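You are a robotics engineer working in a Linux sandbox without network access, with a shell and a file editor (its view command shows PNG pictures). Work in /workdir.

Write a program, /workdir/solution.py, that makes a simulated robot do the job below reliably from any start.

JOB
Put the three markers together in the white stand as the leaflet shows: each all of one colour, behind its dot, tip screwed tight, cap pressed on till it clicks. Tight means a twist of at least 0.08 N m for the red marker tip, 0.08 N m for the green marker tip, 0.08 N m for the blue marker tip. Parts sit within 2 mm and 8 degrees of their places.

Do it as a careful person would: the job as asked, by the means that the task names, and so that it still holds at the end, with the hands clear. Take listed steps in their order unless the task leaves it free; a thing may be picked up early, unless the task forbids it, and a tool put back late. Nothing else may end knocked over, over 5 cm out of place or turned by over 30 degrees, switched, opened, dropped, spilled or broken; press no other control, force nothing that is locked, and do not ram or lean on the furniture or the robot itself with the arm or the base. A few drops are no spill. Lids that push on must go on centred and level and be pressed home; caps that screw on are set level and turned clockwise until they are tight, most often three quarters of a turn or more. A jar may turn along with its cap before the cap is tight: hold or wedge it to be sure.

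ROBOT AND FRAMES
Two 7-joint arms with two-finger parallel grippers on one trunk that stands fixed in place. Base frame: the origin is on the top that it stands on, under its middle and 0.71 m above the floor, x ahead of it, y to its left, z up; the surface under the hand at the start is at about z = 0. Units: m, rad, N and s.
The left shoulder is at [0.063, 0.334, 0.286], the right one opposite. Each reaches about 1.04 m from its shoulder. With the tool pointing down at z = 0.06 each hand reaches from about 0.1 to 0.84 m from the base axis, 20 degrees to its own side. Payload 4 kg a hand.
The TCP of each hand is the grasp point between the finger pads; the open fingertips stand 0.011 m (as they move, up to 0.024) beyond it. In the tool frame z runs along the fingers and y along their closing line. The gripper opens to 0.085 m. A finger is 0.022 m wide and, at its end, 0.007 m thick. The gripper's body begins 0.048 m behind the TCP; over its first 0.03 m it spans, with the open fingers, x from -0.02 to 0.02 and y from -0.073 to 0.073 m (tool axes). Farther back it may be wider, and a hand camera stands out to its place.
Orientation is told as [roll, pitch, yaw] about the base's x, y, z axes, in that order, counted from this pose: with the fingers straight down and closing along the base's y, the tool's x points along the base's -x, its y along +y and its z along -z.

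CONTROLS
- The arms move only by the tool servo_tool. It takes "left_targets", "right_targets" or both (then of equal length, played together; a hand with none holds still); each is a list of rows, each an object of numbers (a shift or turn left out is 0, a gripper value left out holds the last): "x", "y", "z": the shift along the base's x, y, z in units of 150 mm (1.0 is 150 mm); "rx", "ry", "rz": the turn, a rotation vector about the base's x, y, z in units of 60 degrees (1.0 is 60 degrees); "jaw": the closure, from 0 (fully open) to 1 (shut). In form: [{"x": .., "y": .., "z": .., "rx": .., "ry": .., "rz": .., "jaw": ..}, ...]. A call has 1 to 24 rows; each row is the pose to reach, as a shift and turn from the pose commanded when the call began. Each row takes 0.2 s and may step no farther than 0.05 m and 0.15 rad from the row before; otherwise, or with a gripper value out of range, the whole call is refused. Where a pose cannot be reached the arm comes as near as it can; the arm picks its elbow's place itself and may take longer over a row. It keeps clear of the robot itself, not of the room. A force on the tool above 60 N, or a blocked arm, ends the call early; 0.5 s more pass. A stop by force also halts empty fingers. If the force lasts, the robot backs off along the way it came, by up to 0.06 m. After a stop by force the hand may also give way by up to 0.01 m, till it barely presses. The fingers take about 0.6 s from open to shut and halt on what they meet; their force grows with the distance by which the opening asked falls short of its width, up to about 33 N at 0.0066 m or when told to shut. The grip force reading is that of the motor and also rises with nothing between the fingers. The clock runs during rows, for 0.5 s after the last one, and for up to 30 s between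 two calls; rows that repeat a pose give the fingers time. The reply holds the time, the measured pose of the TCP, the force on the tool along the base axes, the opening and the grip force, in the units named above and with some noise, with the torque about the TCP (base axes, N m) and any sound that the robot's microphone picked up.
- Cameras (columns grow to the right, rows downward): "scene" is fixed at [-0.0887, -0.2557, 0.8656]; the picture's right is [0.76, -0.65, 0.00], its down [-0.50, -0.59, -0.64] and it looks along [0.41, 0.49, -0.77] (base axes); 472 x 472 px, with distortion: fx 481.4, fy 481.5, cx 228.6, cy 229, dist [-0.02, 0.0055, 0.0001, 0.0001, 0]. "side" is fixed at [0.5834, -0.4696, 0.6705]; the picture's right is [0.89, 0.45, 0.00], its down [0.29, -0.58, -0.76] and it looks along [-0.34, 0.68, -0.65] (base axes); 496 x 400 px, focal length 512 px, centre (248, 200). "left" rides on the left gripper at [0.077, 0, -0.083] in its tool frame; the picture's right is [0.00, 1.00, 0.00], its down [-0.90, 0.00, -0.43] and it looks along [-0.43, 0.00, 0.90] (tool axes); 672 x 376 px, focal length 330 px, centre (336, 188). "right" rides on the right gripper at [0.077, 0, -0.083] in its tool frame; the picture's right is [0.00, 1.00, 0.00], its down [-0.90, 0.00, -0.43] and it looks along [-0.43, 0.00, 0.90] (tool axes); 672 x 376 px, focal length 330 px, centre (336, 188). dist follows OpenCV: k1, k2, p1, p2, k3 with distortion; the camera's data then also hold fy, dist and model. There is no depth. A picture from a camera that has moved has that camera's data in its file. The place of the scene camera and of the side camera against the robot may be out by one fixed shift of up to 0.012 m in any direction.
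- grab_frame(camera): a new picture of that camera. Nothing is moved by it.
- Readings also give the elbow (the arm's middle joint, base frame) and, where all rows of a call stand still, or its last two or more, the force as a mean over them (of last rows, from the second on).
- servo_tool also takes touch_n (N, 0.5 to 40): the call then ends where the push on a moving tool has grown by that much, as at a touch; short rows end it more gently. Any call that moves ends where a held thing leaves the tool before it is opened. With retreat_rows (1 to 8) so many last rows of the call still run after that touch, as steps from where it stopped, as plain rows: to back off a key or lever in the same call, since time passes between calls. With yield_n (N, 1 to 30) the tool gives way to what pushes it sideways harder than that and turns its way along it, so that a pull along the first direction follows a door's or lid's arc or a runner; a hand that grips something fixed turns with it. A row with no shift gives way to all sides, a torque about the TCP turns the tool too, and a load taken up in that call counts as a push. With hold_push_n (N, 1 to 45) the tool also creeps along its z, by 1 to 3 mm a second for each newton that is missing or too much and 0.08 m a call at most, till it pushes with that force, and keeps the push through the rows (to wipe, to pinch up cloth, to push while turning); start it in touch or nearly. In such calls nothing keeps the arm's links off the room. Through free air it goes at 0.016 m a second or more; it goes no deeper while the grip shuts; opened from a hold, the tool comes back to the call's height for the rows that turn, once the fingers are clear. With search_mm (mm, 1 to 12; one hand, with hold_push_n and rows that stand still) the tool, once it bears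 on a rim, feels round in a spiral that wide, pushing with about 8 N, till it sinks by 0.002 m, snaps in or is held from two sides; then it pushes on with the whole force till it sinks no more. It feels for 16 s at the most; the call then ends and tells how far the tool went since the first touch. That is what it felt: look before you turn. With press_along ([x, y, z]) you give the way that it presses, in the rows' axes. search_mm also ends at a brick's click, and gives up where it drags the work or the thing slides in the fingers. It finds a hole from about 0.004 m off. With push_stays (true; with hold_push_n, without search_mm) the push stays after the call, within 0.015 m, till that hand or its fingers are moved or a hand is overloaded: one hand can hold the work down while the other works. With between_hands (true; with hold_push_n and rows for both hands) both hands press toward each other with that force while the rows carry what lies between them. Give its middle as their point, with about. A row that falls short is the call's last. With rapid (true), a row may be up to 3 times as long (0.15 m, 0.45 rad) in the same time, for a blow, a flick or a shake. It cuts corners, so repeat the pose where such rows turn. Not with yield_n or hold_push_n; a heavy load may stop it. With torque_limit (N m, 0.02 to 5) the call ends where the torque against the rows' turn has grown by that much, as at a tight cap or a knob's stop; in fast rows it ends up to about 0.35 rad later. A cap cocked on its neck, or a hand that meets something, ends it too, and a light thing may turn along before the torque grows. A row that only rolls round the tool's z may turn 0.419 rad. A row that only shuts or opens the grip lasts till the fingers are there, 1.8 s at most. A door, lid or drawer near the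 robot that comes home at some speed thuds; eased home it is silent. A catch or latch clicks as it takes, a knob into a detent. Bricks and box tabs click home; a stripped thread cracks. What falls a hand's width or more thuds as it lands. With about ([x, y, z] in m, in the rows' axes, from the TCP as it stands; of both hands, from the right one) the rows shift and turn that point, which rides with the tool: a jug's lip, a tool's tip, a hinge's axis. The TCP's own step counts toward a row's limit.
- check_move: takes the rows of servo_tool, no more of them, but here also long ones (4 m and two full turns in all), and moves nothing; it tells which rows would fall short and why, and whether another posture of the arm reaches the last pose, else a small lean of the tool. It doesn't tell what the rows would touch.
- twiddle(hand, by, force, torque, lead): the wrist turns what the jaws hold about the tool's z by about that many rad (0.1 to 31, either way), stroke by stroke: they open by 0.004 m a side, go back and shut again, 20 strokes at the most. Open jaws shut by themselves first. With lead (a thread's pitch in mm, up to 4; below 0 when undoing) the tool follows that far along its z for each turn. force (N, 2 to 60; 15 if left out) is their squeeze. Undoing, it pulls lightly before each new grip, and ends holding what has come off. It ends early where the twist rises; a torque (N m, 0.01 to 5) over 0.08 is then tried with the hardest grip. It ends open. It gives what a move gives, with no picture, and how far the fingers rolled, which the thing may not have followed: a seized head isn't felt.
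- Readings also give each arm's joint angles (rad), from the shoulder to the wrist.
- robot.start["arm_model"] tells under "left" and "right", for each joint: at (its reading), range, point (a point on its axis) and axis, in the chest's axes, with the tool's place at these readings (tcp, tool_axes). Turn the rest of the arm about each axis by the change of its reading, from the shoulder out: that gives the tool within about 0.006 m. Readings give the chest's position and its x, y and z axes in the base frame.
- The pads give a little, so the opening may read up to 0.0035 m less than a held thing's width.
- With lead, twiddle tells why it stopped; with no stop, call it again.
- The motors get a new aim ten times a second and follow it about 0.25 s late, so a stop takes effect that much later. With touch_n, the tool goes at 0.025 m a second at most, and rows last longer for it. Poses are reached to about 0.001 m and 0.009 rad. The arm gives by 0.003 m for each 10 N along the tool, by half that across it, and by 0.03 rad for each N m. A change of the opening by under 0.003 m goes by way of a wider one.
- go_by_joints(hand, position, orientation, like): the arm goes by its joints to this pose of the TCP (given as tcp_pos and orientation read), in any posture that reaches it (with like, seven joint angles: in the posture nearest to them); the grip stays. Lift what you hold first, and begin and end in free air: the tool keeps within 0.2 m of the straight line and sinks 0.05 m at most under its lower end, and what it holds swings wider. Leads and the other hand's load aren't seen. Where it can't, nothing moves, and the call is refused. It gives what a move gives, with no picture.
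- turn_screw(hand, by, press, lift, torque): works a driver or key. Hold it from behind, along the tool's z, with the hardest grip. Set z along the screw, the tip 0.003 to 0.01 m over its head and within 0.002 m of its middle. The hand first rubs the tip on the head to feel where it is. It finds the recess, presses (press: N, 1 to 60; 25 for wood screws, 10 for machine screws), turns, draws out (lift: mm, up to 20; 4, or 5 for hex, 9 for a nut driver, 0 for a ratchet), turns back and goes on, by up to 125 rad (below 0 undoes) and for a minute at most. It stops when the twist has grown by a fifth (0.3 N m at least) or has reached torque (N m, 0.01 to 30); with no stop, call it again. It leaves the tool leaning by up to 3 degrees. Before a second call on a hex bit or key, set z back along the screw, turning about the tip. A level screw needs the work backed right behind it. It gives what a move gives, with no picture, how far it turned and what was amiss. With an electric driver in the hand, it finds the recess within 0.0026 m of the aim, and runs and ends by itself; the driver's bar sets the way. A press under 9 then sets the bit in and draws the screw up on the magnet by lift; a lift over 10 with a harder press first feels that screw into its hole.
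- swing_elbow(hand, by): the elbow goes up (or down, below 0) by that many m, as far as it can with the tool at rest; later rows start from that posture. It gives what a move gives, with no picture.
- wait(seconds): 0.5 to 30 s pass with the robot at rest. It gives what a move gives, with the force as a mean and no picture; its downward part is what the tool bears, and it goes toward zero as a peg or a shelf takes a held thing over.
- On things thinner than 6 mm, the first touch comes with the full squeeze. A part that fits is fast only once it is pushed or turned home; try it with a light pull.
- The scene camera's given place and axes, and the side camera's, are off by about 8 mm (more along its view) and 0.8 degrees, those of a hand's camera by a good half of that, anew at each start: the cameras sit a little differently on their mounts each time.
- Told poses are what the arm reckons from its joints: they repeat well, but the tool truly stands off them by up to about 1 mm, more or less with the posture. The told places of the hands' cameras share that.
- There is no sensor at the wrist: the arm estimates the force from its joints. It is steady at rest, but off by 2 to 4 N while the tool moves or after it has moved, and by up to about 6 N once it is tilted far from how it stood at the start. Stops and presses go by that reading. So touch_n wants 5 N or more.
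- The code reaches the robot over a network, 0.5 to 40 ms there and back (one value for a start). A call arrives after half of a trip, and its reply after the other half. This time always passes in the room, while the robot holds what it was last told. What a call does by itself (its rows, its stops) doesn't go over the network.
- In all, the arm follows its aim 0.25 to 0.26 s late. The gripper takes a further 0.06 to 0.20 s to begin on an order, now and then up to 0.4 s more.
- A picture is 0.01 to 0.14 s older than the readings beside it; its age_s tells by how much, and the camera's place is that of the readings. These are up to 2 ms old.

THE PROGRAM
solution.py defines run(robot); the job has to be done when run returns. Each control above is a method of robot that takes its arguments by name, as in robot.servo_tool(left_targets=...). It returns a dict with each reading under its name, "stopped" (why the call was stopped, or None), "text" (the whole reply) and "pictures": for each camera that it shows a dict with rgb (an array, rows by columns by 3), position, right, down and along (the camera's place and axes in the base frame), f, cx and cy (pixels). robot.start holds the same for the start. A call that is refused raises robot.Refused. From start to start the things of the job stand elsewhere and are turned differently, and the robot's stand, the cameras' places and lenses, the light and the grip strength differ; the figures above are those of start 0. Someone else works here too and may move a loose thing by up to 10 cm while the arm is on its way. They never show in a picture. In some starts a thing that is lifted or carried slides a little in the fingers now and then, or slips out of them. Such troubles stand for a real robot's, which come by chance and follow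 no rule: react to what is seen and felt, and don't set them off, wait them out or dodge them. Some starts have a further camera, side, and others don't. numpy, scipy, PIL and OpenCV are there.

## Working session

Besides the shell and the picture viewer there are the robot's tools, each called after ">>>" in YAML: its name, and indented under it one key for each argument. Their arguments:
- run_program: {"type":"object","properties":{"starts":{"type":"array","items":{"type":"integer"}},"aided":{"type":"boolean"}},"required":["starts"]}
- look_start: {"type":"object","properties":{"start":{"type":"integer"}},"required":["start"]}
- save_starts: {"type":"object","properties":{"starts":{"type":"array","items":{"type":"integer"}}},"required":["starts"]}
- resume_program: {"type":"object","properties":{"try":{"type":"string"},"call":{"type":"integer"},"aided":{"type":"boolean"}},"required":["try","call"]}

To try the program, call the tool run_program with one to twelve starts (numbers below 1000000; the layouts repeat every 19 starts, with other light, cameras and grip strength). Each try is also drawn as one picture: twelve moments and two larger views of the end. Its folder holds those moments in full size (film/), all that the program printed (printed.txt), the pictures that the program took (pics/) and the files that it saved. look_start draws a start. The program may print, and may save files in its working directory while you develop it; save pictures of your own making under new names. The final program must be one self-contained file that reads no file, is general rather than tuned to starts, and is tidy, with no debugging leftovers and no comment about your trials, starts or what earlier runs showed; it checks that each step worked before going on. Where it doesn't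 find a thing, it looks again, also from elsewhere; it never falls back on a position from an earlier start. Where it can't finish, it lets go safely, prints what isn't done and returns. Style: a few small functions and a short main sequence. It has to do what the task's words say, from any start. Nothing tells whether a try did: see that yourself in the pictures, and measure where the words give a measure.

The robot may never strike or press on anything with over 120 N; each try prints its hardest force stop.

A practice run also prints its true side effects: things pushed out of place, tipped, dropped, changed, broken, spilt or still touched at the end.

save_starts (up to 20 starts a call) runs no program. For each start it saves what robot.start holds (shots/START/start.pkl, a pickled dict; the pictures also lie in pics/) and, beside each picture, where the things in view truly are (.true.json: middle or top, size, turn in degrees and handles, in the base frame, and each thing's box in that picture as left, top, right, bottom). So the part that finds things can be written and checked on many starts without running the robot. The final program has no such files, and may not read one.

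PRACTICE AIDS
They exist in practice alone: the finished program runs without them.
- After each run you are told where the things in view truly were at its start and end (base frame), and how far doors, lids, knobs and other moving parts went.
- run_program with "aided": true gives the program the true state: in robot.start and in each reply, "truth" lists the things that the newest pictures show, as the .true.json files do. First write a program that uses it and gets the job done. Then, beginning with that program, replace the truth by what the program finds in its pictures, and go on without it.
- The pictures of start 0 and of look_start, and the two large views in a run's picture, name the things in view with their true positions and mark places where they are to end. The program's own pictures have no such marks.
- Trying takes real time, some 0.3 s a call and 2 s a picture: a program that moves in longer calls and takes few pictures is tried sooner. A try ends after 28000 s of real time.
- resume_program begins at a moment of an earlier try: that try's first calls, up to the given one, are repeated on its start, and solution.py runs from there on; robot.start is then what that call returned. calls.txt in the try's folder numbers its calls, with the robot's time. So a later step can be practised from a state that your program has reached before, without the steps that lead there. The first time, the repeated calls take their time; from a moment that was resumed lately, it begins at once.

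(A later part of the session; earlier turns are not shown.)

```bash
cd /workdir; grep -n -A14 "blue barrel try 2 " runs/017_start115/log.txt | cut -c1-260; ls runs/017_start115/pics | sed -n 30,50p; cat src/b_shapes.py src/f_map.py
```

```text
160:  best_plan (0.4s) blue barrel try 2 cost 82.8 left final=False pick[ 0.2405 -0.0128  0.0534] roll 163 lean 31 gz 0.025 put[ 0.545  -0.1825  0.0252] roll 117 lean 60 goaltilt 0
161-      . mv l 211.9 [0.2406, -0.0124, 0.2688] [0, -31, 94] F [3.1, 0.7, -0.2] w 0.0348 j 0.8 0.8 -0.9 1.3 0.5 1.9 -0.1 ez 0.59  
162-      . mv l 213.2 [0.2404, -0.013, 0.1321] [0, -31, 94] F [1.8, 0.8, 0.8] w 0.0348 j 0.8 0.9 -0.8 1.5 0.6 1.6 -0.2 ez 0.54  
163-      . view 39
164-  pose_below (0.0s) blue barrel: at [242.2 -37.6  31. ] tilt 90.3 yaw -175 | err [ 0.2 -2.6  2. ] true tilt 90 yaw -87 lk 0.89
165-      . mv l 216.8 [0.2402, -0.013, 0.094] [0, -31, 94] F [2.4, 1.2, 1.1] w 0.0348 j 0.8 1.0 -0.8 1.5 0.6 1.5 -0.2 ez 0.52 {'touch_n': 8} 
166-      . view 40
167-  pose_below (0.0s) blue barrel: at [241.9 -38.1  31.9] tilt 88.8 yaw -176 | err [-0.1 -3.1  2.9] true tilt 90 yaw -87 lk 0.90
168-      . mv l 218.6 [0.2397, -0.0144, 0.095] [-2, -31, 95] F [2.3, 1.8, -1.0] w 0.0348 j 0.8 1.0 -0.8 1.5 0.7 1.5 -0.3 ez 0.52  
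169-      . mv l 221.1 [0.24, -0.0148, 0.0665] [-2, -31, 95] F [1.1, 0.6, 2.5] w 0.0348 j 0.8 1.0 -0.8 1.5 0.7 1.5 -0.3 ez 0.51 {'touch_n': 8} ['stopped in row 10 (left hand): TOUCH']
170-  !! pick_up the hand met something at the blue barrel
171-      . mv l 222.8 [0.2401, -0.0147, 0.0665] [-2, -31, 95] F [1.0, 1.0, 2.0] w 0.0348 j 0.8 1.0 -0.8 1.5 0.7 1.5 -0.3 ez 0.51  
172-      . mv l 223.9 [0.2404, -0.0147, 0.1995] [-2, -30, 95] F [2.1, -0.1, -0.6] w 0.0348 j 0.8 0.8 -0.9 1.4 0.6 1.7 -0.2 ez 0.57  
173-  recover (0.0s) ok
174-      . mv l 225.6 [0.2397, -0.0144, 0.2671] [-2, -30, 95] F [1.5, 0.5, -0.2] w 0.0348 j 0.8 0.7 -0.9 1.3 0.5 1.9 -0.1 ez 0.6  
043_left.png
046_left.json
046_left.png
050_left.json
050_left.png
053_left.json
053_left.png
060_right.json
060_right.png
063_right.json
063_right.png
067_right.json
067_right.png
070_right.json
070_right.png
073_right.json
073_right.png
077_right.json
077_right.png
080_right.json
080_right.png

# ---------------------------------------------------------------- shapes, as convex pieces

OWN, WHITE, BLACK = "own", "white", "black"
PAINTS = COLOURS + (WHITE, BLACK)
STAND_TOP = 0.042
BOARD_TOP = 0.016
SOCKET_SIDE = {"red": 0.058, "green": 0.0, "blue": -0.058}
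DOT_TO_SOCKET = 0.0245
RADIUS = {"barrel": 0.013, "cartridge": 0.008, "tip": 0.013, "cap": 0.013}
SEAT_HEIGHT = {"barrel": 0.024, "cartridge": 0.044, "tip": 0.112, "cap": 0.128}
SUNK_TO = {"barrel": STAND_TOP, "cartridge": 0.121, "tip": -1.0, "cap": -1.0}
LYING_TILT = {"barrel": 90, "cartridge": 90, "tip": 102, "cap": 90}
STEPS = tuple(SEAT_HEIGHT)


def ring(height, radius, angles=np.arange(24) * 15 * DEG):
    return np.c_[radius * np.cos(angles), radius * np.sin(angles), np.full(len(angles), height)] * MM


def square(height, half):
    corner = np.arctan2(half - 1.4, half)
    return ring(height, half / np.cos(corner), np.add.outer(np.arange(4) * np.pi / 2, (-corner, corner)).ravel())


def box(x, y, z):
    return np.array(list(itertools.product(x, y, z)), float)


def piece(paint, *rings, facing=None):
    return paint, np.vstack(rings), facing


def label_strip(first):
    edges = np.array([first, first + 28.25]) * DEG
    return piece(WHITE, ring(25.7, 12.9, edges), ring(82, 12.9, edges), facing=unit(ring(0, 1, edges).sum(0)))


# A part's z runs up from its bottom; a barrel's label and the stand's dots are toward their -x.
SHAPES = {
    "barrel": [piece(OWN, square(0, 11.2), square(2, 12.6), square(18.6, 12.6)),
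               piece(OWN, ring(18.6, 12.9), ring(88, 12.9)),
               piece(OWN, ring(88, 10), ring(97.3, 10)),
               *(label_strip(113.5 + 28.25 * k) for k in range(4))],
    "cartridge": [piece(WHITE, ring(0, 7.4), ring(0.8, 7.95), ring(6.1, 7.95)),
                  piece(OWN, ring(6.1, 7.75), ring(81.9, 7.75)),
                  piece(WHITE, ring(81.9, 7.95), ring(87.2, 7.95), ring(88, 7.4))],
    "tip": [piece(OWN, ring(0, 12.3), ring(0.8, 12.8), ring(15.3, 12.8), ring(16, 12.3)),
            piece(OWN, ring(16, 11.2), ring(25, 11.2), ring(37.7, 5.2)),
            piece(OWN, ring(37.7, 3.8), ring(44.7, 3.8), ring(47.4, 2.8), ring(48.6, 1))],
    "cap": [piece(OWN, ring(0, 12.9), ring(36.7, 12.9)),
            piece(BLACK, ring(36.7, 12.5), ring(39.8, 12.5), ring(42, 10.4))],
    "stand": [piece(WHITE, box((-0.0365, 0.0235), (-0.088, 0.088), (-0.026, 0))),
              *(piece(colour, ring(0, 6.7) + (-DOT_TO_SOCKET, y, 0), facing=UP) for colour, y in SOCKET_SIDE.items())],
}


@dataclass(eq=False)
class Thing:
    kind: str
    colour: str = ""
    pose: np.ndarray = None
    sunk_to: float = -1.0
    lost: bool = False
    done: bool = False
    tries: int = 0
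    tried_picks: tuple = ()
    screwed: float = 0.0

    def __str__(self):
        return f"{self.colour} {self.kind}".strip()

    @property
    def size(self):
        return max(points[:, 2].max() for _, points, _ in SHAPES[self.kind])

    @property
    def middle(self):
        return placed(self.pose, UP * self.size / 2)

    @property
    def points(self):
        return placed(self.pose, np.vstack([points for _, points, _ in SHAPES[self.kind]]))

    def at(self, pose, sunk_to=-1.0):
        return Thing(self.kind, self.colour, pose, sunk_to)


def fingertips(opening):
    """How far the fingers reach beyond the TCP."""
    return np.sqrt(0.0575 ** 2 - (opening / 2 - 0.0055) ** 2) - 0.033


def finger_boxes(opening):
    """The moving parts of the gripper in the tool's frame."""
    half, end = opening / 2, fingertips(opening)
    return [box((-wide, wide), (side * (half + inner), side * (half + outer)), (end - back, end - front))
            for side in (-1, 1)
            for wide, inner, outer, front, back in ((0.011, 0, 0.008, 0, 0.02), (0.011, 0, 0.013, 0.02, 0.04),
                                                    (0.014, 0.002, 0.031, 0.038, 0.058),
                                                    (0.02, -0.002, 0.016, 0.05, 0.09))]


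def box_skin(corners, spacing):
    """Points all over the faces of a box."""
    low, high = corners.min(0), corners.max(0)
    points = box(*(np.linspace(a, b, int((b - a) / spacing) + 2) for a, b in zip(low, high)))
    return points[(np.isclose(points, low) | np.isclose(points, high)).any(1)]


def hand_skin(opening):
    """Points all over the hand and its wrist, in the tool's frame."""
    fingers = [box_skin(corners, 0.006 if number % 4 < 2 else 0.012) for number, corners in enumerate(finger_boxes(opening))]
    fittings = [box((-0.02, 0.02), (-0.068, 0.068), (-0.09, -0.05)), box((0.04, 0.097), (-0.02, 0.02), (-0.11, -0.066)),
                box((-0.06, -0.04), (-0.02, 0.02), (-0.115, -0.08)), box((0.04, 0.087), (-0.045, 0.045), (-0.18, -0.14))]
    wrist = [ring(-back, 40 if back < 120 else 50, np.arange(18) * 20 * DEG) for back in range(65, 370, 25)]
    return np.vstack(fingers + [box_skin(corners, 0.014) for corners in fittings] + wrist)


# ---------------------------------------------------------------- a map of what stands on the table

CELL = 0.002
MAP_ORIGIN = np.array([-0.1, -0.66])
MAP_SHAPE = (460, 660)
MAP_POINTS = np.dstack([*(np.indices(MAP_SHAPE) + 0.5) * CELL + MAP_ORIGIN[:, None, None], np.zeros(MAP_SHAPE)])


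class DepthPicture:
    """The depths that two views from side by side give."""

    def __init__(self, first, second, most=128):
        right = unit(second.eye - first.eye)
        down = unit(np.cross(first.pose[:3, 2], right))
        self.eye, self.axes = first.eye, np.transpose([right, down, np.cross(right, down)])
        self.depth_by_shift = first.focal * length(second.eye - first.eye)
        lens = np.array([[first.focal, 0, first.centre[0]], [0, first.focal, first.centre[1]], [0, 0, 1]])
        self.lens, size = lens + [[0, 0, most], [0, 0, 0], [0, 0, 0]], (first.size + (most, 0)).tolist()
        pictures, valid = [], []
        for view in (first, second):
            warp = self.lens @ self.axes.T @ view.pose[:3, :3] @ np.linalg.inv(lens)
            pictures.append(cv2.warpPerspective(np.uint8(np.sqrt(view.rgb * view.gains / 2).clip(0, 1) * 255), warp, size))
            valid.append(cv2.erode(cv2.warpPerspective(view.open_air, warp, size), np.ones((11, 11))))
        matcher = cv2.StereoSGBM_create(0, most, 5, P1=600, P2=3600, disp12MaxDiff=1, uniquenessRatio=12,
                                        speckleWindowSize=60, speckleRange=1, mode=cv2.STEREO_SGBM_MODE_HH)
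        shift = matcher.compute(*pictures) / 16
        v, u = np.indices(shift.shape)
        self.shift = np.where((shift > 8) & (valid[0] & looked_up(valid[1], np.dstack([u - shift, v])) > 0), shift, np.nan)

    def points(self):
        v, u = np.nonzero(np.isfinite(self.shift))
        rays = np.c_[u, v, np.ones(len(u))] @ np.linalg.inv(self.lens).T @ self.axes.T
        return self.eye + rays * (self.depth_by_shift / self.shift[v, u])[:, None]

    def votes(self, points):
        """1 where this picture has a surface at a point, -1 where it sees past it."""
        seen = (points - self.eye) @ self.axes @ self.lens.T
        depth = np.maximum(seen[:, 2], 0.01)
        nearer = self.depth_by_shift / depth - looked_up(self.shift, seen[:, :2] / depth[:, None], np.nan)
        return 1 * (np.abs(nearer) < 0.5) - (nearer > 0.7)


def cells_of(points):
    return tuple(np.clip((points[..., k] - MAP_ORIGIN[k]) / CELL, 0, MAP_SHAPE[k] - 1).astype(int) for k in (0, 1))


def disc(radius):
    return cv2.getStructuringElement(cv2.MORPH_ELLIPSE, (2 * round(radius / CELL) + 1,) * 2)


def clutter_map(views, things):
    """From 0 where some view shows bare table to 1 where none does; NaN where none shows the place."""
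    least = np.full(MAP_SHAPE, np.nan, np.float32)
    for view in views:
        grey = cv2.GaussianBlur((view.rgb * view.gains).mean(2), (0, 0), 0.7)
        contrast = cv2.morphologyEx(np.log(grey + 0.1), cv2.MORPH_GRADIENT, np.ones((3, 3)))
        busy = cv2.dilate(np.maximum(ramp(contrast, 0.08, 0.2), ramp(view.masks[WHITE] / FULL, 0.9, 0.6)), np.ones((3, 3)))
        hidden = drawn(view, [piece for thing in things for piece in outlines(view, thing)]) + 1 - view.open_air
        busy[cv2.dilate(hidden, np.ones((9, 9))) > 0] = np.nan
        least = np.fmin(least, looked_up(busy, view.pixels(MAP_POINTS + UP * 0.004), np.nan))
    return least


def footprints(things):
    heights = np.zeros(MAP_SHAPE, np.float32)
    pieces = [placed(thing.pose, points) for thing in things for _, points, _ in SHAPES[thing.kind]]
    for points in sorted(pieces, key=lambda points: points[:, 2].max()):
        cv2.fillConvexPoly(heights, cv2.convexHull(np.int32(cells_of(points)[::-1]).T.copy()), points[:, 2].max())
    return heights


def leaflet_heights(points):
    """The heights of the leaning plane that most of the tall points lie on, down to the table."""
    points = points[(points[:, 2] > 0.1) & (points[:, 0] < 0.74)][::20]
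    trios = np.random.default_rng(0).choice(points, (300, 3)) if len(points) else np.zeros((1, 3, 3))
    normals = unit(np.cross(trios[:, 1] - trios[:, 0], trios[:, 2] - trios[:, 0]))
    near = (np.abs(points @ normals.T - (trios[:, 0] * normals).sum(1)) < 0.004) & (np.abs(normals[:, 2]) > 0.2)
    points = points[near[:, near.sum(0).argmax()]]
    if len(points) < 500:
        return np.zeros(MAP_SHAPE, np.float32)
    middle = points.mean(0)
    normal = np.linalg.svd(points - middle, full_matrices=False)[2][2]
    edge = unit(np.cross(normal, UP))
    first, last = np.percentile(points @ edge, (0.1, 99.9))
    heights = (middle - MAP_POINTS) @ normal / normal[2]
    top = points[:, 2].max() + 0.01
    covered = (np.abs(MAP_POINTS @ edge - (first + last) / 2) < (last - first) / 2 + 0.004) & (heights < 2 * top)
    return np.float32(np.clip(heights, 0, top) * covered)


def height_map(depth_pictures, things):
    """The heights of the tall things on the table, other than the given ones."""
    points = np.vstack([picture.points() for picture in depth_pictures])
    points = points[points[:, 2] > 0.055]
    votes = sum(picture.votes(points) for picture in depth_pictures)
    leaflet, heights = leaflet_heights(points[votes > 0]), np.zeros(MAP_SHAPE, np.float32)
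    np.maximum.at(heights, cells_of(points[votes > 1]), points[votes > 1, 2])
    heights[heights < cv2.dilate(np.maximum(footprints(things), leaflet), disc(0.016)) * 1.25] = 0
    heights = cv2.medianBlur(heights, 3)
    _, labels, stats, _ = cv2.connectedComponentsWithStats(np.uint8(heights > 0))
    heights[stats[labels, 4] < 20] = 0
    slopes = [cv2.dilate(heights, disc(radius)) * share for radius, share in ((0, 1), (0.012, 0.7), (0.024, 0.4))]
    return np.maximum.reduce([leaflet, *slopes])
```

```bash
cd /workdir; cat tmp/v10.py; ./py tmp/v10.py runs/017_start115 "blue barrel" 36 37 39 40
```

```text
exec(open('tmp/r1.py').read().split("if __name__")[0])
M,view=load(sys.argv[1]); ims=[]
for k in map(int,sys.argv[3:]):
    v=view(k); sc=scene_at(M,k); p=next(p for p in sc.parts if str(p)==sys.argv[2])
    ims.append(overlay(v,[p],scale=1)); print(k,likeness([v],p,sc.things(p)),v.pixels(p.middle))
cv2.imwrite('tmp/a.png',np.hstack(ims))
36 (np.float64(0.0), 1) [335.421 181.909]
37 (np.float64(0.0), 1) [333.078 181.272]
39 (np.float64(0.4718145123165503), 1) [333.637  37.082]
40 (np.float64(0.7391358003902275), 1) [333.929  94.514]
```

View /workdir/tmp/a.png

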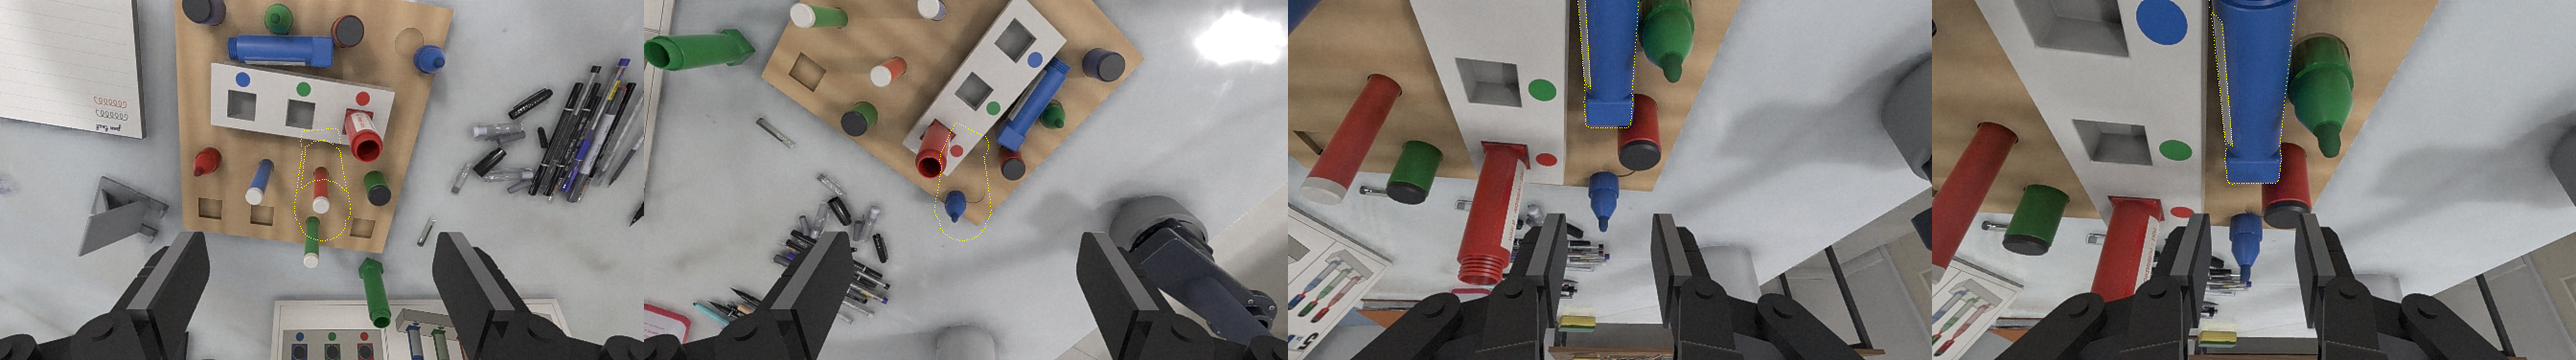

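```bash
cd /workdir; grep -n -B22 -A8 "did not get there" runs/017_start119/log.txt | cut -c1-260 | head -60
```

```text
705-      . mv l 1093.8 [0.2261, -0.1864, 0.0905] [0, 0, -3] F [3.1, -0.1, 1.5] w 0.0349 j 0.8 0.9 -0.8 1.4 0.7 1.1 1.4 ez 0.54 {'touch_n': 8} 
706-      . view 116
707-  pose_below (0.0s) blue cap: at [ 224.4 -186.3   34.7] tilt 0.0 yaw -2 | err [-0.6 -0.3 -0.3] true tilt 0 yaw 0 lk 0.89
708-      . mv l 1095.6 [0.224, -0.1858, 0.0909] [0, 0, -2] F [3.1, -1.9, 0.9] w 0.0349 j 0.8 0.9 -0.8 1.4 0.7 1.1 1.4 ez 0.54  
709-      . mv l 1098.3 [0.2234, -0.1861, 0.0481] [0, 0, -2] F [3.5, 0.6, 2.1] w 0.0349 j 0.8 1.0 -0.8 1.5 0.8 1.0 1.4 ez 0.52 {'touch_n': 8} 
710-      . mv l 1099.4 [0.224, -0.1862, 0.0493] [0, 0, -2] F [3.3, -0.6, 1.5] w 0.0259 j 0.8 1.0 -0.8 1.5 0.8 1.0 1.3 ez 0.52  
711-      . mv l 1100.6 [0.2237, -0.1861, 0.0787] [0, 0, -2] F [1.8, -1.5, 0.0] w 0.0259 j 0.8 0.9 -0.8 1.4 0.7 1.1 1.4 ez 0.53  
712-      . mv l 1102.8 [0.2234, -0.1863, 0.2664] [0, 0, -2] F [1.9, 0.6, 1.0] w 0.0259 j 0.8 0.7 -0.9 1.2 0.6 1.5 1.5 ez 0.6  
713-      . mv l 1105.7 [0.2881, -0.1486, 0.2682] [0, 0, 56] F [2.8, -0.4, 0.5] w 0.0259 j 0.8 0.7 -0.7 1.2 0.4 1.4 0.7 ez 0.62  
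714-      . view 117
715-  see_load (0.0s) True blue cap: at [ 288.2 -148.4  254.8] tilt 0.3 yaw 56 | err [-0.8 -0.4  0.8] true tilt 0 yaw 58 lk 0.92/1.0 in tool [-0.3  0.3 34.5] axis [ 0.008  0.002 -1.   ]
716-  see_seat (0.1s) True stand: at [285.5 -90.3  29. ] tilt 0.0 yaw -4 | err [-1.5 -0.3  0. ] true tilt 0 yaw -4 lk 0.95/1.0 ; blue barrel: at [ 287.8 -148.3   72.7] tilt 0.0 yaw -4 | err [-1.2 -0.3 -0.3] true tilt 0 yaw -3 lk 0.85/0.6
717-      . mv l 1107.8 [0.2882, -0.1482, 0.201] [0, 0, 56] F [3.2, -0.2, 2.0] w 0.0259 j 0.7 0.7 -0.7 1.3 0.5 1.2 0.7 ez 0.61  
718-      . mv l 1111.0 [0.288, -0.1487, 0.1624] [0, 0, 56] F [2.5, 1.4, 2.1] w 0.0259 j 0.8 0.7 -0.7 1.4 0.5 1.1 0.7 ez 0.6 {'touch_n': 12} ['heard: snap', 'stopped in row 12 (left hand): TOUCH']
719-      . mv l 1112.1 [0.288, -0.1487, 0.1623] [0, 0, 56] F [2.8, 1.6, 1.5] w 0.0353 j 0.8 0.7 -0.7 1.4 0.5 1.1 0.7 ez 0.6  
720-  put (0.1s) blue cap released
721-      . mv l 1113.0 [0.2886, -0.148, 0.212] [0, 0, 56] F [3.9, -0.3, 1.6] w 0.0353 j 0.7 0.7 -0.7 1.3 0.4 1.3 0.7 ez 0.61  
722-      . check left ['every row is in reach']
723-  best_plan (0.1s) red cap try 0 cost 5.3 left final=True pick[ 0.2245 -0.0586  0.0499] roll 87 lean 1 gz 0.036 put[ 0.2962 -0.0329  0.164 ] roll 113 lean 0 goaltilt 0
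724-  ** FAULT belief red cap: at [265.4 -74.8  34.9] tilt 0.6 yaw 0 | err [ 40.4 -16.8  -0.1] true tilt 0 yaw 0
725-      . mv l 1114.9 [0.265, -0.0751, 0.213] [0, 0, 15] F [2.3, -0.9, 2.7] w 0.0353 j 0.5 0.6 -0.9 1.6 0.5 1.2 1.3 ez 0.64  
726-      . mv l 1115.8 [0.2651, -0.0765, 0.1921] [-1, 0, 16] F [2.8, 0.4, 6.2] w 0.0353 j 0.5 0.6 -0.9 1.6 0.5 1.1 1.3 ez 0.63  ['stops so far: 1, the hardest at 60 N', 'stopped in row 2 (left hand): the force on the tool passed its limit at 60 N (the reading
727:  !! approach the left hand did not get there: stopped in row 2 (left hand): the force on the tool passed its limit at 60 N (the readings are from after the stop); the commanded pose is now the measured one
728-      . mv l 1117.5 [0.2651, -0.0764, 0.1921] [-1, 0, 16] F [2.9, 0.1, 6.2] w 0.0353 j 0.5 0.6 -0.9 1.6 0.5 1.1 1.3 ez 0.63  ['stops so far: 1, the hardest at 60 N']
729-      . mv l 1118.3 [0.2647, -0.0754, 0.1976] [0, 0, 16] F [2.7, 0.7, 1.0] w 0.0353 j 0.5 0.6 -0.9 1.6 0.5 1.1 1.3 ez 0.63  ['stops so far: 1, the hardest at 60 N']
730-  recover (0.0s) ok
731-      . check left ['every row is in reach']
732-  best_plan (1.6s) red cap try 1 cost 77.4 left final=False pick[ 0.2593 -0.0741  0.0663] roll 81 lean 30 gz 0.052 put[0.472  0.1748 0.0524] roll 102 lean 30 goaltilt 0
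733-      . mv l 1120.7 [0.2655, -0.0761, 0.2149] [0, 0, 16] F [3.5, 0.3, 0.8] w 0.0353 j 0.5 0.6 -0.9 1.6 0.5 1.2 1.3 ez 0.64  ['stops so far: 1, the hardest at 60 N']
734-      . mv l 1122.4 [0.2585, -0.0739, 0.2149] [-1, -30, -3] F [2.1, -0.5, 0.2] w 0.0353 j 0.9 0.5 -0.8 1.9 1.0 1.1 1.1 ez 0.66  ['stops so far: 1, the hardest at 60 N']
735-      . mv l 1123.4 [0.2592, -0.0737, 0.1457] [0, -30, -3] F [2.3, -1.9, 3.5] w 0.0353 j 1.0 0.6 -0.7 2.0 1.1 1.0 0.9 ez 0.63  ['stops so far: 1, the hardest at 60 N']
```

```bash
cd /workdir; grep -n -B48 -A3 "did not go in" runs/017_start122/log.txt | cut -c1-250 | head -64
```

```text
630-      . check right ['every row is in reach']
631-  best_plan (0.1s) red cap try 4 cost 1.6 right final=True pick[ 0.545  -0.275   0.0417] roll 278 lean 0 gz 0.036 put[0.305  0.1684 0.164 ] roll 251 lean 0 goaltilt 0
632-      . mv r 991.7 [0.5445, -0.2594, 0.1423] [-1, -47, -89] F [-2.7, 1.4, 1.0] w 0.035 j 0.7 0.9 0.2 1.4 0.5 1.4 0.8 ez 0.55  
633-      . mv r 993.8 [0.5467, -0.2762, 0.1424] [0, 0, -75] F [-2.8, -0.1, -0.4] w 0.035 j 0.0 0.6 -0.2 1.6 0.1 0.9 1.6 ez 0.64  
634-      . mv r 994.5 [0.5453, -0.2742, 0.121] [0, 0, -75] F [-1.5, 0.3, -0.1] w 0.035 j 0.0 0.6 -0.2 1.6 0.1 0.9 1.6 ez 0.63  
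635-      . view 102
636-  pose_below (0.0s) red cap: at [ 545.2 -276.3   26.6] tilt 0.0 yaw -90 | err [ -0.8  -1.3 -73.4] true tilt 179 yaw -44 (old) lk 0.40
637-      . mv r 998.2 [0.5458, -0.2743, 0.0832] [0, 0, -75] F [-3.1, -0.8, -1.9] w 0.035 j 0.0 0.7 -0.1 1.7 0.1 0.8 1.6 ez 0.61 {'touch_n': 8} 
638-      . view 103
639-  pose_below (0.0s) red cap: at [ 545.1 -276.    26.5] tilt 3.1 yaw -92 | err [ -0.9  -1.  -73.5] true tilt 179 yaw -44 (old) lk 0.42
640-      . mv r 1000.0 [0.546, -0.276, 0.0837] [0, 0, -75] F [-2.4, -0.1, -0.6] w 0.035 j 0.0 0.7 -0.1 1.7 0.1 0.8 1.6 ez 0.61  
641-      . mv r 1002.7 [0.5456, -0.2762, 0.0411] [0, 0, -75] F [-1.6, 0.8, 0.3] w 0.035 j 0.0 0.8 -0.1 1.7 0.1 0.7 1.6 ez 0.59 {'touch_n': 8} 
642-      . mv r 1003.9 [0.5456, -0.2759, 0.0421] [0, 0, -75] F [-2.7, 1.4, -1.1] w 0.0258 j 0.0 0.8 -0.1 1.7 0.1 0.7 1.6 ez 0.59  
643-      . mv r 1005.0 [0.546, -0.276, 0.0716] [0, 0, -75] F [-4.5, 1.6, -1.3] w 0.0258 j 0.0 0.7 -0.1 1.7 0.1 0.8 1.6 ez 0.61  
644-      . mv r 1006.6 [0.5454, -0.2766, 0.2684] [0, 0, -75] F [-2.4, 0.0, -1.4] w 0.0258 j -0.0 0.5 -0.2 1.4 0.1 1.3 1.7 ez 0.66  
645-      . mv r 1010.2 [0.3068, 0.1681, 0.2674] [0, 0, -45] F [-3.9, 0.6, -0.7] w 0.0258 j 0.9 0.7 -0.4 1.1 0.2 1.4 1.1 ez 0.62  
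646-      . view 104
647-  see_load (0.1s) True red cap: at [306.  169.1 250.4] tilt 2.9 yaw -60 | err [-1.   1.1  3.4] true tilt 179 yaw -14 lk 0.54/1.0 in tool [-0.7  0.9 38.1] axis [ 0.054 -0.005 -0.999]
648-  see_seat (0.1s) True stand: at [298.3 110.5  29. ] tilt 0.0 yaw -0 | err [-0.7  0.5  0. ] true tilt 0 yaw 0 lk 0.96/1.0 ; red barrel: at [305.  168.6  72.6] tilt 0.0 yaw -0 | err [ 0.   0.6 -0.4] true tilt 0 yaw 0 lk 0.54/0.6
649-      . mv r 1013.1 [0.3061, 0.1678, 0.205] [0, 3, -45] F [-2.1, 0.2, 0.2] w 0.0258 j 0.9 0.7 -0.4 1.3 0.2 1.2 1.1 ez 0.61  
650-      . mv r 1013.9 [0.3061, 0.168, 0.2051] [-1, 3, -45] F [-1.7, -1.2, 0.6] w 0.0258 j 0.9 0.7 -0.4 1.2 0.2 1.2 1.1 ez 0.61  
651-      . mv r 1014.6 [0.3067, 0.1668, 0.2047] [0, 3, -45] F [-3.5, 0.3, -1.0] w 0.0258 j 0.9 0.7 -0.4 1.3 0.2 1.2 1.1 ez 0.61  
652-      . mv r 1016.2 [0.3068, 0.1666, 0.2011] [0, 3, -45] F [-4.0, 0.8, -0.7] w 0.0258 j 0.9 0.7 -0.4 1.3 0.2 1.2 1.1 ez 0.61 {'touch_n': 12} ['stopped in row 5 (right hand): TOUCH']
653-      . mv r 1016.9 [0.3066, 0.1659, 0.2205] [0, 3, -45] F [-2.4, 0.7, -1.2] w 0.0258 j 0.9 0.7 -0.4 1.2 0.2 1.3 1.1 ez 0.62  
654-      . mv r 1017.9 [0.3059, 0.1658, 0.2701] [0, 3, -45] F [-4.1, 2.4, -1.1] w 0.0258 j 0.9 0.6 -0.4 1.1 0.2 1.4 1.1 ez 0.62  
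655-      . mv r 1018.6 [0.307, 0.1676, 0.2705] [0, 3, -45] F [-2.5, 0.5, 0.9] w 0.0258 j 0.9 0.7 -0.4 1.1 0.2 1.4 1.1 ez 0.62  
656-      . view 105
657-  see_load (0.1s) True red cap: at [305.5 168.9 254.7] tilt 0.7 yaw -60 | err [-0.5  0.9  3.7] true tilt 176 yaw -14 lk 0.47/1.0 in tool [-0.2  0.8 36.8] axis [ 0.038 -0.001 -0.999]
658-  see_seat (0.1s) True stand: at [298.3 110.5  29. ] tilt 0.0 yaw -0 | err [-0.7  0.5  0. ] true tilt 0 yaw 0 lk 0.96/1.0 ; red barrel: at [304.7 168.7  72.6] tilt 0.0 yaw -0 | err [-0.3  0.7 -0.4] true tilt 0 yaw 0 lk 0.45/0.5
659-      . mv r 1020.7 [0.3064, 0.1676, 0.2033] [0, 2, -45] F [-3.2, 0.0, -0.4] w 0.0258 j 0.9 0.7 -0.4 1.3 0.2 1.2 1.1 ez 0.61  
660-      . mv r 1022.2 [0.3065, 0.1684, 0.2004] [0, 3, -46] F [-2.0, -0.7, 1.3] w 0.0258 j 0.9 0.7 -0.4 1.3 0.2 1.2 1.1 ez 0.61 {'touch_n': 12} ['stopped in row 5 (right hand): TOUCH']
661-      . mv r 1023.1 [0.306, 0.1674, 0.2179] [0, 3, -46] F [-1.9, 0.1, -0.4] w 0.0258 j 0.9 0.7 -0.4 1.2 0.2 1.3 1.1 ez 0.61  
662-      . mv r 1024.0 [0.3059, 0.1673, 0.2698] [0, 3, -46] F [-4.4, -0.7, -1.4] w 0.0258 j 0.9 0.7 -0.4 1.1 0.2 1.4 1.1 ez 0.62  
663-      . mv r 1024.8 [0.3064, 0.1672, 0.2677] [0, 2, -45] F [-0.9, -1.1, -1.7] w 0.0258 j 0.9 0.7 -0.4 1.1 0.2 1.4 1.1 ez 0.62  
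664-      . view 106
665-  see_load (0.1s) True red cap: at [307.9 165.6 248. ] tilt 9.1 yaw -60 | err [ 1.9 -2.4 -1. ] true tilt 177 yaw -14 lk 0.54/1.0 in tool [-0.9  0.6 40.6] axis [-0.124  0.002 -0.992]
666-  see_seat (0.1s) True stand: at [298.3 110.5  29. ] tilt 0.0 yaw -0 | err [-0.7  0.5  0. ] true tilt 0 yaw 0 lk 0.96/1.0 ; red barrel: at [305.  168.6  72.6] tilt 0.0 yaw -0 | err [ 0.   0.6 -0.4] true tilt 0 yaw 0 lk 0.22/0.5
667-      . mv r 1026.9 [0.3014, 0.1729, 0.2077] [0, -7, -45] F [-1.8, 0.4, -0.5] w 0.0258 j 1.0 0.7 -0.4 1.2 0.4 1.3 1.0 ez 0.6  
668-      . mv r 1028.5 [0.3012, 0.1734, 0.2001] [0, -7, -45] F [-3.8, 1.2, -0.3] w 0.0258 j 1.0 0.7 -0.4 1.2 0.4 1.3 1.0 ez 0.6 {'touch_n': 12} ['stopped in row 5 (right hand): TOUCH']
669-      . mv r 1029.2 [0.3003, 0.1723, 0.2208] [0, -7, -45] F [-3.4, 1.6, -2.1] w 0.0258 j 1.0 0.7 -0.4 1.1 0.4 1.4 1.0 ez 0.6  
670-      . mv r 1030.2 [0.3008, 0.1719, 0.2724] [0, -7, -45] F [-4.3, 1.5, -0.7] w 0.0258 j 1.0 0.7 -0.4 1.0 0.3 1.5 1.0 ez 0.61  
671-      . mv r 1030.9 [0.3016, 0.1735, 0.2729] [0, -7, -45] F [-3.3, 1.4, 0.5] w 0.0258 j 1.0 0.7 -0.4 1.0 0.3 1.5 1.0 ez 0.61  
672-      . view 107
673-  see_load (0.1s) True red cap: at [305.9 169.1 252.9] tilt 0.2 yaw -60 | err [ 1.9 -2.9 -1.1] true tilt 174 yaw -15 lk 0.59/1.0 in tool [-1.5  0.6 41.6] axis [-0.127  0.002 -0.992]
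674-  see_seat (0.1s) True stand: at [298.4 110.4  29. ] tilt 0.0 yaw -0 | err [-0.6  0.4  0. ] true tilt 0 yaw 0 lk 0.95/1.0 ; red barrel: at [305.1 168.6  72.7] tilt 0.0 yaw -0 | err [ 0.1  0.6 -0.3] true tilt 0 yaw 0 lk 0.73/0.8
675-      . mv r 1033.0 [0.3011, 0.1729, 0.2079] [0, -7, -45] F [-3.5, 1.7, -0.8] w 0.0258 j 1.0 0.7 -0.4 1.2 0.4 1.4 1.0 ez 0.6  
676-      . mv r 1034.8 [0.3013, 0.1728, 0.199] [0, -7, -45] F [-2.5, 0.7, -1.3] w 0.0258 j 1.0 0.7 -0.4 1.2 0.4 1.3 1.0 ez 0.6 {'touch_n': 12} ['stopped in row 6 (right hand): TOUCH']
677-      . mv r 1035.5 [0.3007, 0.172, 0.223] [0, -7, -45] F [-2.8, 0.6, -1.9] w 0.0258 j 1.0 0.7 -0.4 1.1 0.4 1.4 1.0 ez 0.6  
678:  !! put the red cap did not go in
679-      . mv r 1037.3 [0.3006, 0.172, 0.2429] [0, -7, -45] F [-2.3, 0.9, -1.1] w 0.0258 j 1.0 0.7 -0.4 1.1 0.3 1.4 1.0 ez 0.61  
680-      . check right ['every row is in reach']
681-  best_plan (0.1s) red cap try 5 cost 10.5 right final=False pick[0.2996 0.172  0.2429] roll 246 lean 7 gz 0.041 put[ 0.5505 -0.271   0.0411] roll 201 lean 7 goaltilt 0
--
693-  recover (0.2s) ok
694-      . check right ['every row is in reach']
695-  best_plan (0.1s) red cap try 5 cost 1.5 right final=True pick[ 0.545 -0.275  0.036] roll 233 lean 0 gz 0.036 put[0.3052 0.1685 0.164 ] roll 251 lean 0 goaltilt 0
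696-      . mv r 1051.0 [0.5468, -0.2755, 0.2] [0, 0, -120] F [-2.2, -1.7, -1.1] w 0.0353 j 0.1 0.5 -0.1 1.5 0.0 1.1 0.9 ez 0.65  
697-      . mv r 1052.1 [0.546, -0.2744, 0.1159] [0, 0, -120] F [-2.6, 0.4, 0.1] w 0.0353 j 0.1 0.6 -0.1 1.6 0.0 0.9 0.9 ez 0.63  
698-      . view 109
699-  pose_below (0.0s) red cap: at [ 546.4 -274.8   21.1] tilt 3.8 yaw -165 | err [-1.6 -1.8  0.1] true tilt 180 yaw -119 lk 0.47
700-      . mv r 1055.8 [0.5457, -0.2746, 0.0785] [0, 0, -120] F [-3.8, -0.7, 1.3] w 0.0353 j 0.1 0.7 -0.1 1.7 0.1 0.8 0.9 ez 0.61 {'touch_n': 8} 
701-      . view 110
702-  pose_below (0.0s) red cap: at [ 546.2 -275.2   21.1] tilt 4.1 yaw -162 | err [-1.8 -2.2  0.1] true tilt 180 yaw -119 lk 0.52
703-      . mv r 1057.6 [0.5476, -0.2759, 0.0779] [0, 4, -120] F [-3.9, -1.1, -0.5] w 0.0353 j 0.0 0.7 -0.1 1.7 0.0 0.7 0.9 ez 0.61  
```

```bash
cd /workdir; grep -v "^      \. \(mv\|check\)" runs/017_start122/log.txt | grep -n "red cap\|view\|FAULT" | sed -n '/FAULT drop red cap/,$p' | cut -c1-240 | head -90
```

```text
252:  ** FAULT drop red cap at [0.2438 0.1592 0.2682]
255:      . view 93
256:      . view 94
257:      . view 95
258:  seen_at_seat (0.0s) False red cap: at [274.7 164.  253.6] tilt 0.2 yaw -11 LOST | err [ 33.7  -1.  224.6] true tilt 90 yaw 0 lk 0.00/1.0 off [-30.3  -4.5 104.6]
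259:  notice_changes (0.0s) ['red cap']
260:  find_again (0.5s) red cap: at [246.  165.4  30.3] tilt 90.7 yaw 160 | err [5.  0.4 1.3] true tilt 90 yaw 0
261:  best_plan (0.5s) red cap try 2 cost 25.3 right final=False pick[0.2315 0.1653 0.0459] roll 281 lean 14 gz 0.006 put[ 0.545  -0.2604  0.0284] roll 252 lean 15 goaltilt 90
262:      . view 96
263:  pose_below (0.0s) red cap: at [245.4 165.7  30.3] tilt 90.6 yaw 149 | err [4.4 0.7 1.3] true tilt 90 yaw 0 lk 0.56
264:      . view 97
265:  pose_below (0.0s) red cap: at [245.  165.6  30.3] tilt 90.1 yaw 95 | err [4.  0.6 1.3] true tilt 90 yaw 0 lk 0.49
266:      . view 98
267:  see_load (0.0s) False red cap: at [ 545.5 -274.3   98.7] tilt 89.9 yaw -26 | err [-0.5 -5.3  1.7] true tilt 91 yaw -89 lk 0.08/1.0 in tool [10.1  0.  13.3] axis [-0.966 -0.     0.259]
268:  put (0.1s) red cap released
269:  best_plan (0.6s) red cap try 3 cost 12.5 right final=False pick[ 0.545  -0.2891  0.0286] roll 290 lean 45 gz 0.035 put[ 0.545  -0.2609  0.0351] roll 239 lean 45 goaltilt 0
270:      . view 99
271:  pose_below (0.0s) red cap: at [ 545.8 -274.9   13.5] tilt 90.3 yaw 48 | err [-0.2 -3.9  0.5] true tilt 90 yaw -90 lk 0.97
272:      . view 100
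273:  pose_below (0.0s) red cap: at [ 545.9 -275.1   12.4] tilt 91.7 yaw 87 | err [-0.1 -4.1 -0.6] true tilt 90 yaw -90 lk 0.98
274:      . view 101
275:  see_load (0.0s) True red cap: at [ 546.  -275.   105.9] tilt 2.6 yaw -90 | err [0.  0.  5.9] true tilt 179 yaw -44 lk 0.75/1.0 in tool [15.2  1.5 34.6] axis [-0.737 -0.005 -0.676]
276:  put (0.1s) red cap released
277:  best_plan (0.1s) red cap try 4 cost 1.6 right final=True pick[ 0.545  -0.275   0.0417] roll 278 lean 0 gz 0.036 put[0.305  0.1684 0.164 ] roll 251 lean 0 goaltilt 0
278:      . view 102
279:  pose_below (0.0s) red cap: at [ 545.2 -276.3   26.6] tilt 0.0 yaw -90 | err [ -0.8  -1.3 -73.4] true tilt 179 yaw -44 (old) lk 0.40
280:      . view 103
281:  pose_below (0.0s) red cap: at [ 545.1 -276.    26.5] tilt 3.1 yaw -92 | err [ -0.9  -1.  -73.5] true tilt 179 yaw -44 (old) lk 0.42
282:      . view 104
283:  see_load (0.1s) True red cap: at [306.  169.1 250.4] tilt 2.9 yaw -60 | err [-1.   1.1  3.4] true tilt 179 yaw -14 lk 0.54/1.0 in tool [-0.7  0.9 38.1] axis [ 0.054 -0.005 -0.999]
285:      . view 105
286:  see_load (0.1s) True red cap: at [305.5 168.9 254.7] tilt 0.7 yaw -60 | err [-0.5  0.9  3.7] true tilt 176 yaw -14 lk 0.47/1.0 in tool [-0.2  0.8 36.8] axis [ 0.038 -0.001 -0.999]
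288:      . view 106
289:  see_load (0.1s) True red cap: at [307.9 165.6 248. ] tilt 9.1 yaw -60 | err [ 1.9 -2.4 -1. ] true tilt 177 yaw -14 lk 0.54/1.0 in tool [-0.9  0.6 40.6] axis [-0.124  0.002 -0.992]
291:      . view 107
292:  see_load (0.1s) True red cap: at [305.9 169.1 252.9] tilt 0.2 yaw -60 | err [ 1.9 -2.9 -1.1] true tilt 174 yaw -15 lk 0.59/1.0 in tool [-1.5  0.6 41.6] axis [-0.127  0.002 -0.992]
294:  !! put the red cap did not go in
295:  best_plan (0.1s) red cap try 5 cost 10.5 right final=False pick[0.2996 0.172  0.2429] roll 246 lean 7 gz 0.041 put[ 0.5505 -0.271   0.0411] roll 201 lean 7 goaltilt 0
296:      . view 108
297:  see_load (0.0s) True red cap: at [ 544.3 -274.6  106. ] tilt 13.8 yaw -165 | err [-4.7 -2.6 -3. ] true tilt 162 yaw -120 lk 0.49/1.0 in tool [-6.7  0.5 42.6] axis [ 0.117  0.001 -0.993]
298:  put (0.1s) red cap released
300:  best_plan (0.1s) red cap try 5 cost 1.5 right final=True pick[ 0.545 -0.275  0.036] roll 233 lean 0 gz 0.036 put[0.3052 0.1685 0.164 ] roll 251 lean 0 goaltilt 0
301:      . view 109
302:  pose_below (0.0s) red cap: at [ 546.4 -274.8   21.1] tilt 3.8 yaw -165 | err [-1.6 -1.8  0.1] true tilt 180 yaw -119 lk 0.47
303:      . view 110
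304:  pose_below (0.0s) red cap: at [ 546.2 -275.2   21.1] tilt 4.1 yaw -162 | err [-1.8 -2.2  0.1] true tilt 180 yaw -119 lk 0.52
305:      . view 111
306:  see_load (0.1s) True red cap: at [307.4 168.5 252.5] tilt 1.3 yaw -90 | err [ 1.4 -1.5 -0.5] true tilt 176 yaw -44 lk 0.56/1.0 in tool [-1.2  0.7 36.2] axis [-0.021  0.004 -1.   ]
308:      . view 112
309:  see_load (0.0s) True red cap: at [307.4 167.  242.5] tilt 23.4 yaw -93 | err [  5.4  -6.  -11.5] true tilt 153 yaw -44 lk 0.43/1.0 in tool [-12.2   0.7  45.1] axis [ 0.376  0.001 -0.927]
311:      . view 113
312:  see_load (0.0s) True red cap: at [305.2 168.2 254.4] tilt 0.4 yaw -90 | err [  2.2  -1.8 -13.6] true tilt 176 yaw -44 lk 0.42/1.0 in tool [-11.7   0.7  44.2] axis [ 0.37  -0.002 -0.929]
314:      . view 114
315:  see_load (0.0s) True red cap: at [305.5 169.  246.7] tilt 1.1 yaw -90 | err [  2.5  -2.  -20.3] true tilt 176 yaw -44 lk 0.47/1.0 in tool [-13.8   0.6  50.5] axis [ 0.351 -0.002 -0.936]
317:  !! put the red cap did not go in
318:  best_plan (0.1s) red cap try 6 cost 10.5 right final=False pick[0.3077 0.1658 0.2537] roll 263 lean 21 gz 0.052 put[ 0.3719 -0.0694  0.0521] roll 275 lean 21 goaltilt 0
319:      . view 115
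320:  see_load (0.0s) True red cap: at [370.6 -64.6 107.5] tilt 1.5 yaw -105 | err [  1.6  -3.6 -18.5] true tilt 175 yaw -59 lk 0.42/1.0 in tool [-14.2   0.9  49.2] axis [ 0.371 -0.003 -0.929]
321:  put (0.1s) red cap released
323:  best_plan (0.1s) red cap try 6 cost 1.6 right final=True pick[ 0.37  -0.065  0.036] roll 289 lean 0 gz 0.036 put[0.3049 0.169  0.164 ] roll 251 lean 0 goaltilt 0
324:      . view 116
325:  !! pose_below the red cap does not show where it was
326:  !! approach the red cap does not show where it was
328:      . view 117
329:      . view 118
330:      . view 119
331:  seen_at_seat (0.0s) False red cap: at [370. -65.  21.] tilt 0.0 yaw -105 LOST | err [-25.  40.   8.] true tilt 90 yaw -58 lk 0.00/1.0 off [  65.1 -233.2 -128. ]
332:  notice_changes (0.0s) ['red cap']
333:  find_again (0.4s) red cap: at [ 395.1 -104.6   13.8] tilt 89.0 yaw 93 | err [0.1 0.4 0.8] true tilt 90 yaw -58
334:  best_plan (0.5s) red cap try 8 cost 37.9 right final=False pick[ 0.387  -0.0915  0.03  ] roll 86 lean 1 gz 0.037 put[ 0.5314 -0.0571  0.0289] roll 119 lean 0 goaltilt 90
335:      . view 120
336:  pose_below (0.0s) red cap: at [ 394.7 -104.5   13.3] tilt 88.8 yaw 97 | err [-0.3  0.5  0.3] true tilt 90 yaw -58 lk 0.93
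337:      . view 121
338:  pose_below (0.0s) red cap: at [ 394.6 -104.4   12.6] tilt 88.4 yaw 110 | err [-0.4  0.6 -0.4] true tilt 90 yaw -58 lk 0.96
339:      . view 122
340:  see_load (0.0s) True red cap: at [545.7 -65.1  99.6] tilt 93.6 yaw -21 | err [-1.3 -0.1 -0.4] true tilt 91 yaw -30 lk 0.86/1.0 in tool [36.9 -0.3 14.3] axis [-0.998  0.     0.066]
341:  put (0.1s) red cap released
342:  best_plan (0.5s) red cap try 9 cost 12.3 right final=False pick[ 0.5328 -0.0579  0.0274] roll 96 lean 45 gz 0.035 put[ 0.545  -0.2191  0.0351] roll 102 lean 45 goaltilt 0
343:      . view 123
344:  pose_below (0.0s) red cap: at [547.2 -61.   12.4] tilt 91.5 yaw -5 | err [ 0.2  0.  -0.6] true tilt 90 yaw -30 lk 0.98
345:      . view 124
346:  pose_below (0.0s) red cap: at [547.4 -61.3  11.4] tilt 91.5 yaw 7 | err [ 0.4 -0.3 -1.6] true tilt 90 yaw -30 lk 0.98
347:      . view 125
348:  see_load (0.0s) True red cap: at [ 545.3 -204.3  106.6] tilt 0.4 yaw 90 | err [-0.7  1.7  0.6] true tilt 1 yaw -68 lk 0.93/1.0 in tool [14.1 -0.3 34.6] axis [-0.705 -0.005 -0.71 ]
349:  put (0.1s) red cap released
350:  best_plan (0.1s) red cap try 10 cost 1.9 right final=True pick[ 0.545  -0.205   0.0363] roll 149 lean 0 gz 0.036 put[0.3049 0.1682 0.164 ] roll 251 lean 0 goaltilt 0
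351:      . view 126
352:  pose_below (0.0s) red cap: at [ 545.1 -206.4   21.4] tilt 0.0 yaw 89 | err [0.1 0.6 0.4] true tilt 0 yaw -68 lk 0.89
353:      . view 127
354:  pose_below (0.0s) red cap: at [ 545.3 -206.4   21.4] tilt 0.0 yaw 88 | err [0.3 0.6 0.4] true tilt 0 yaw -68 lk 0.95
```

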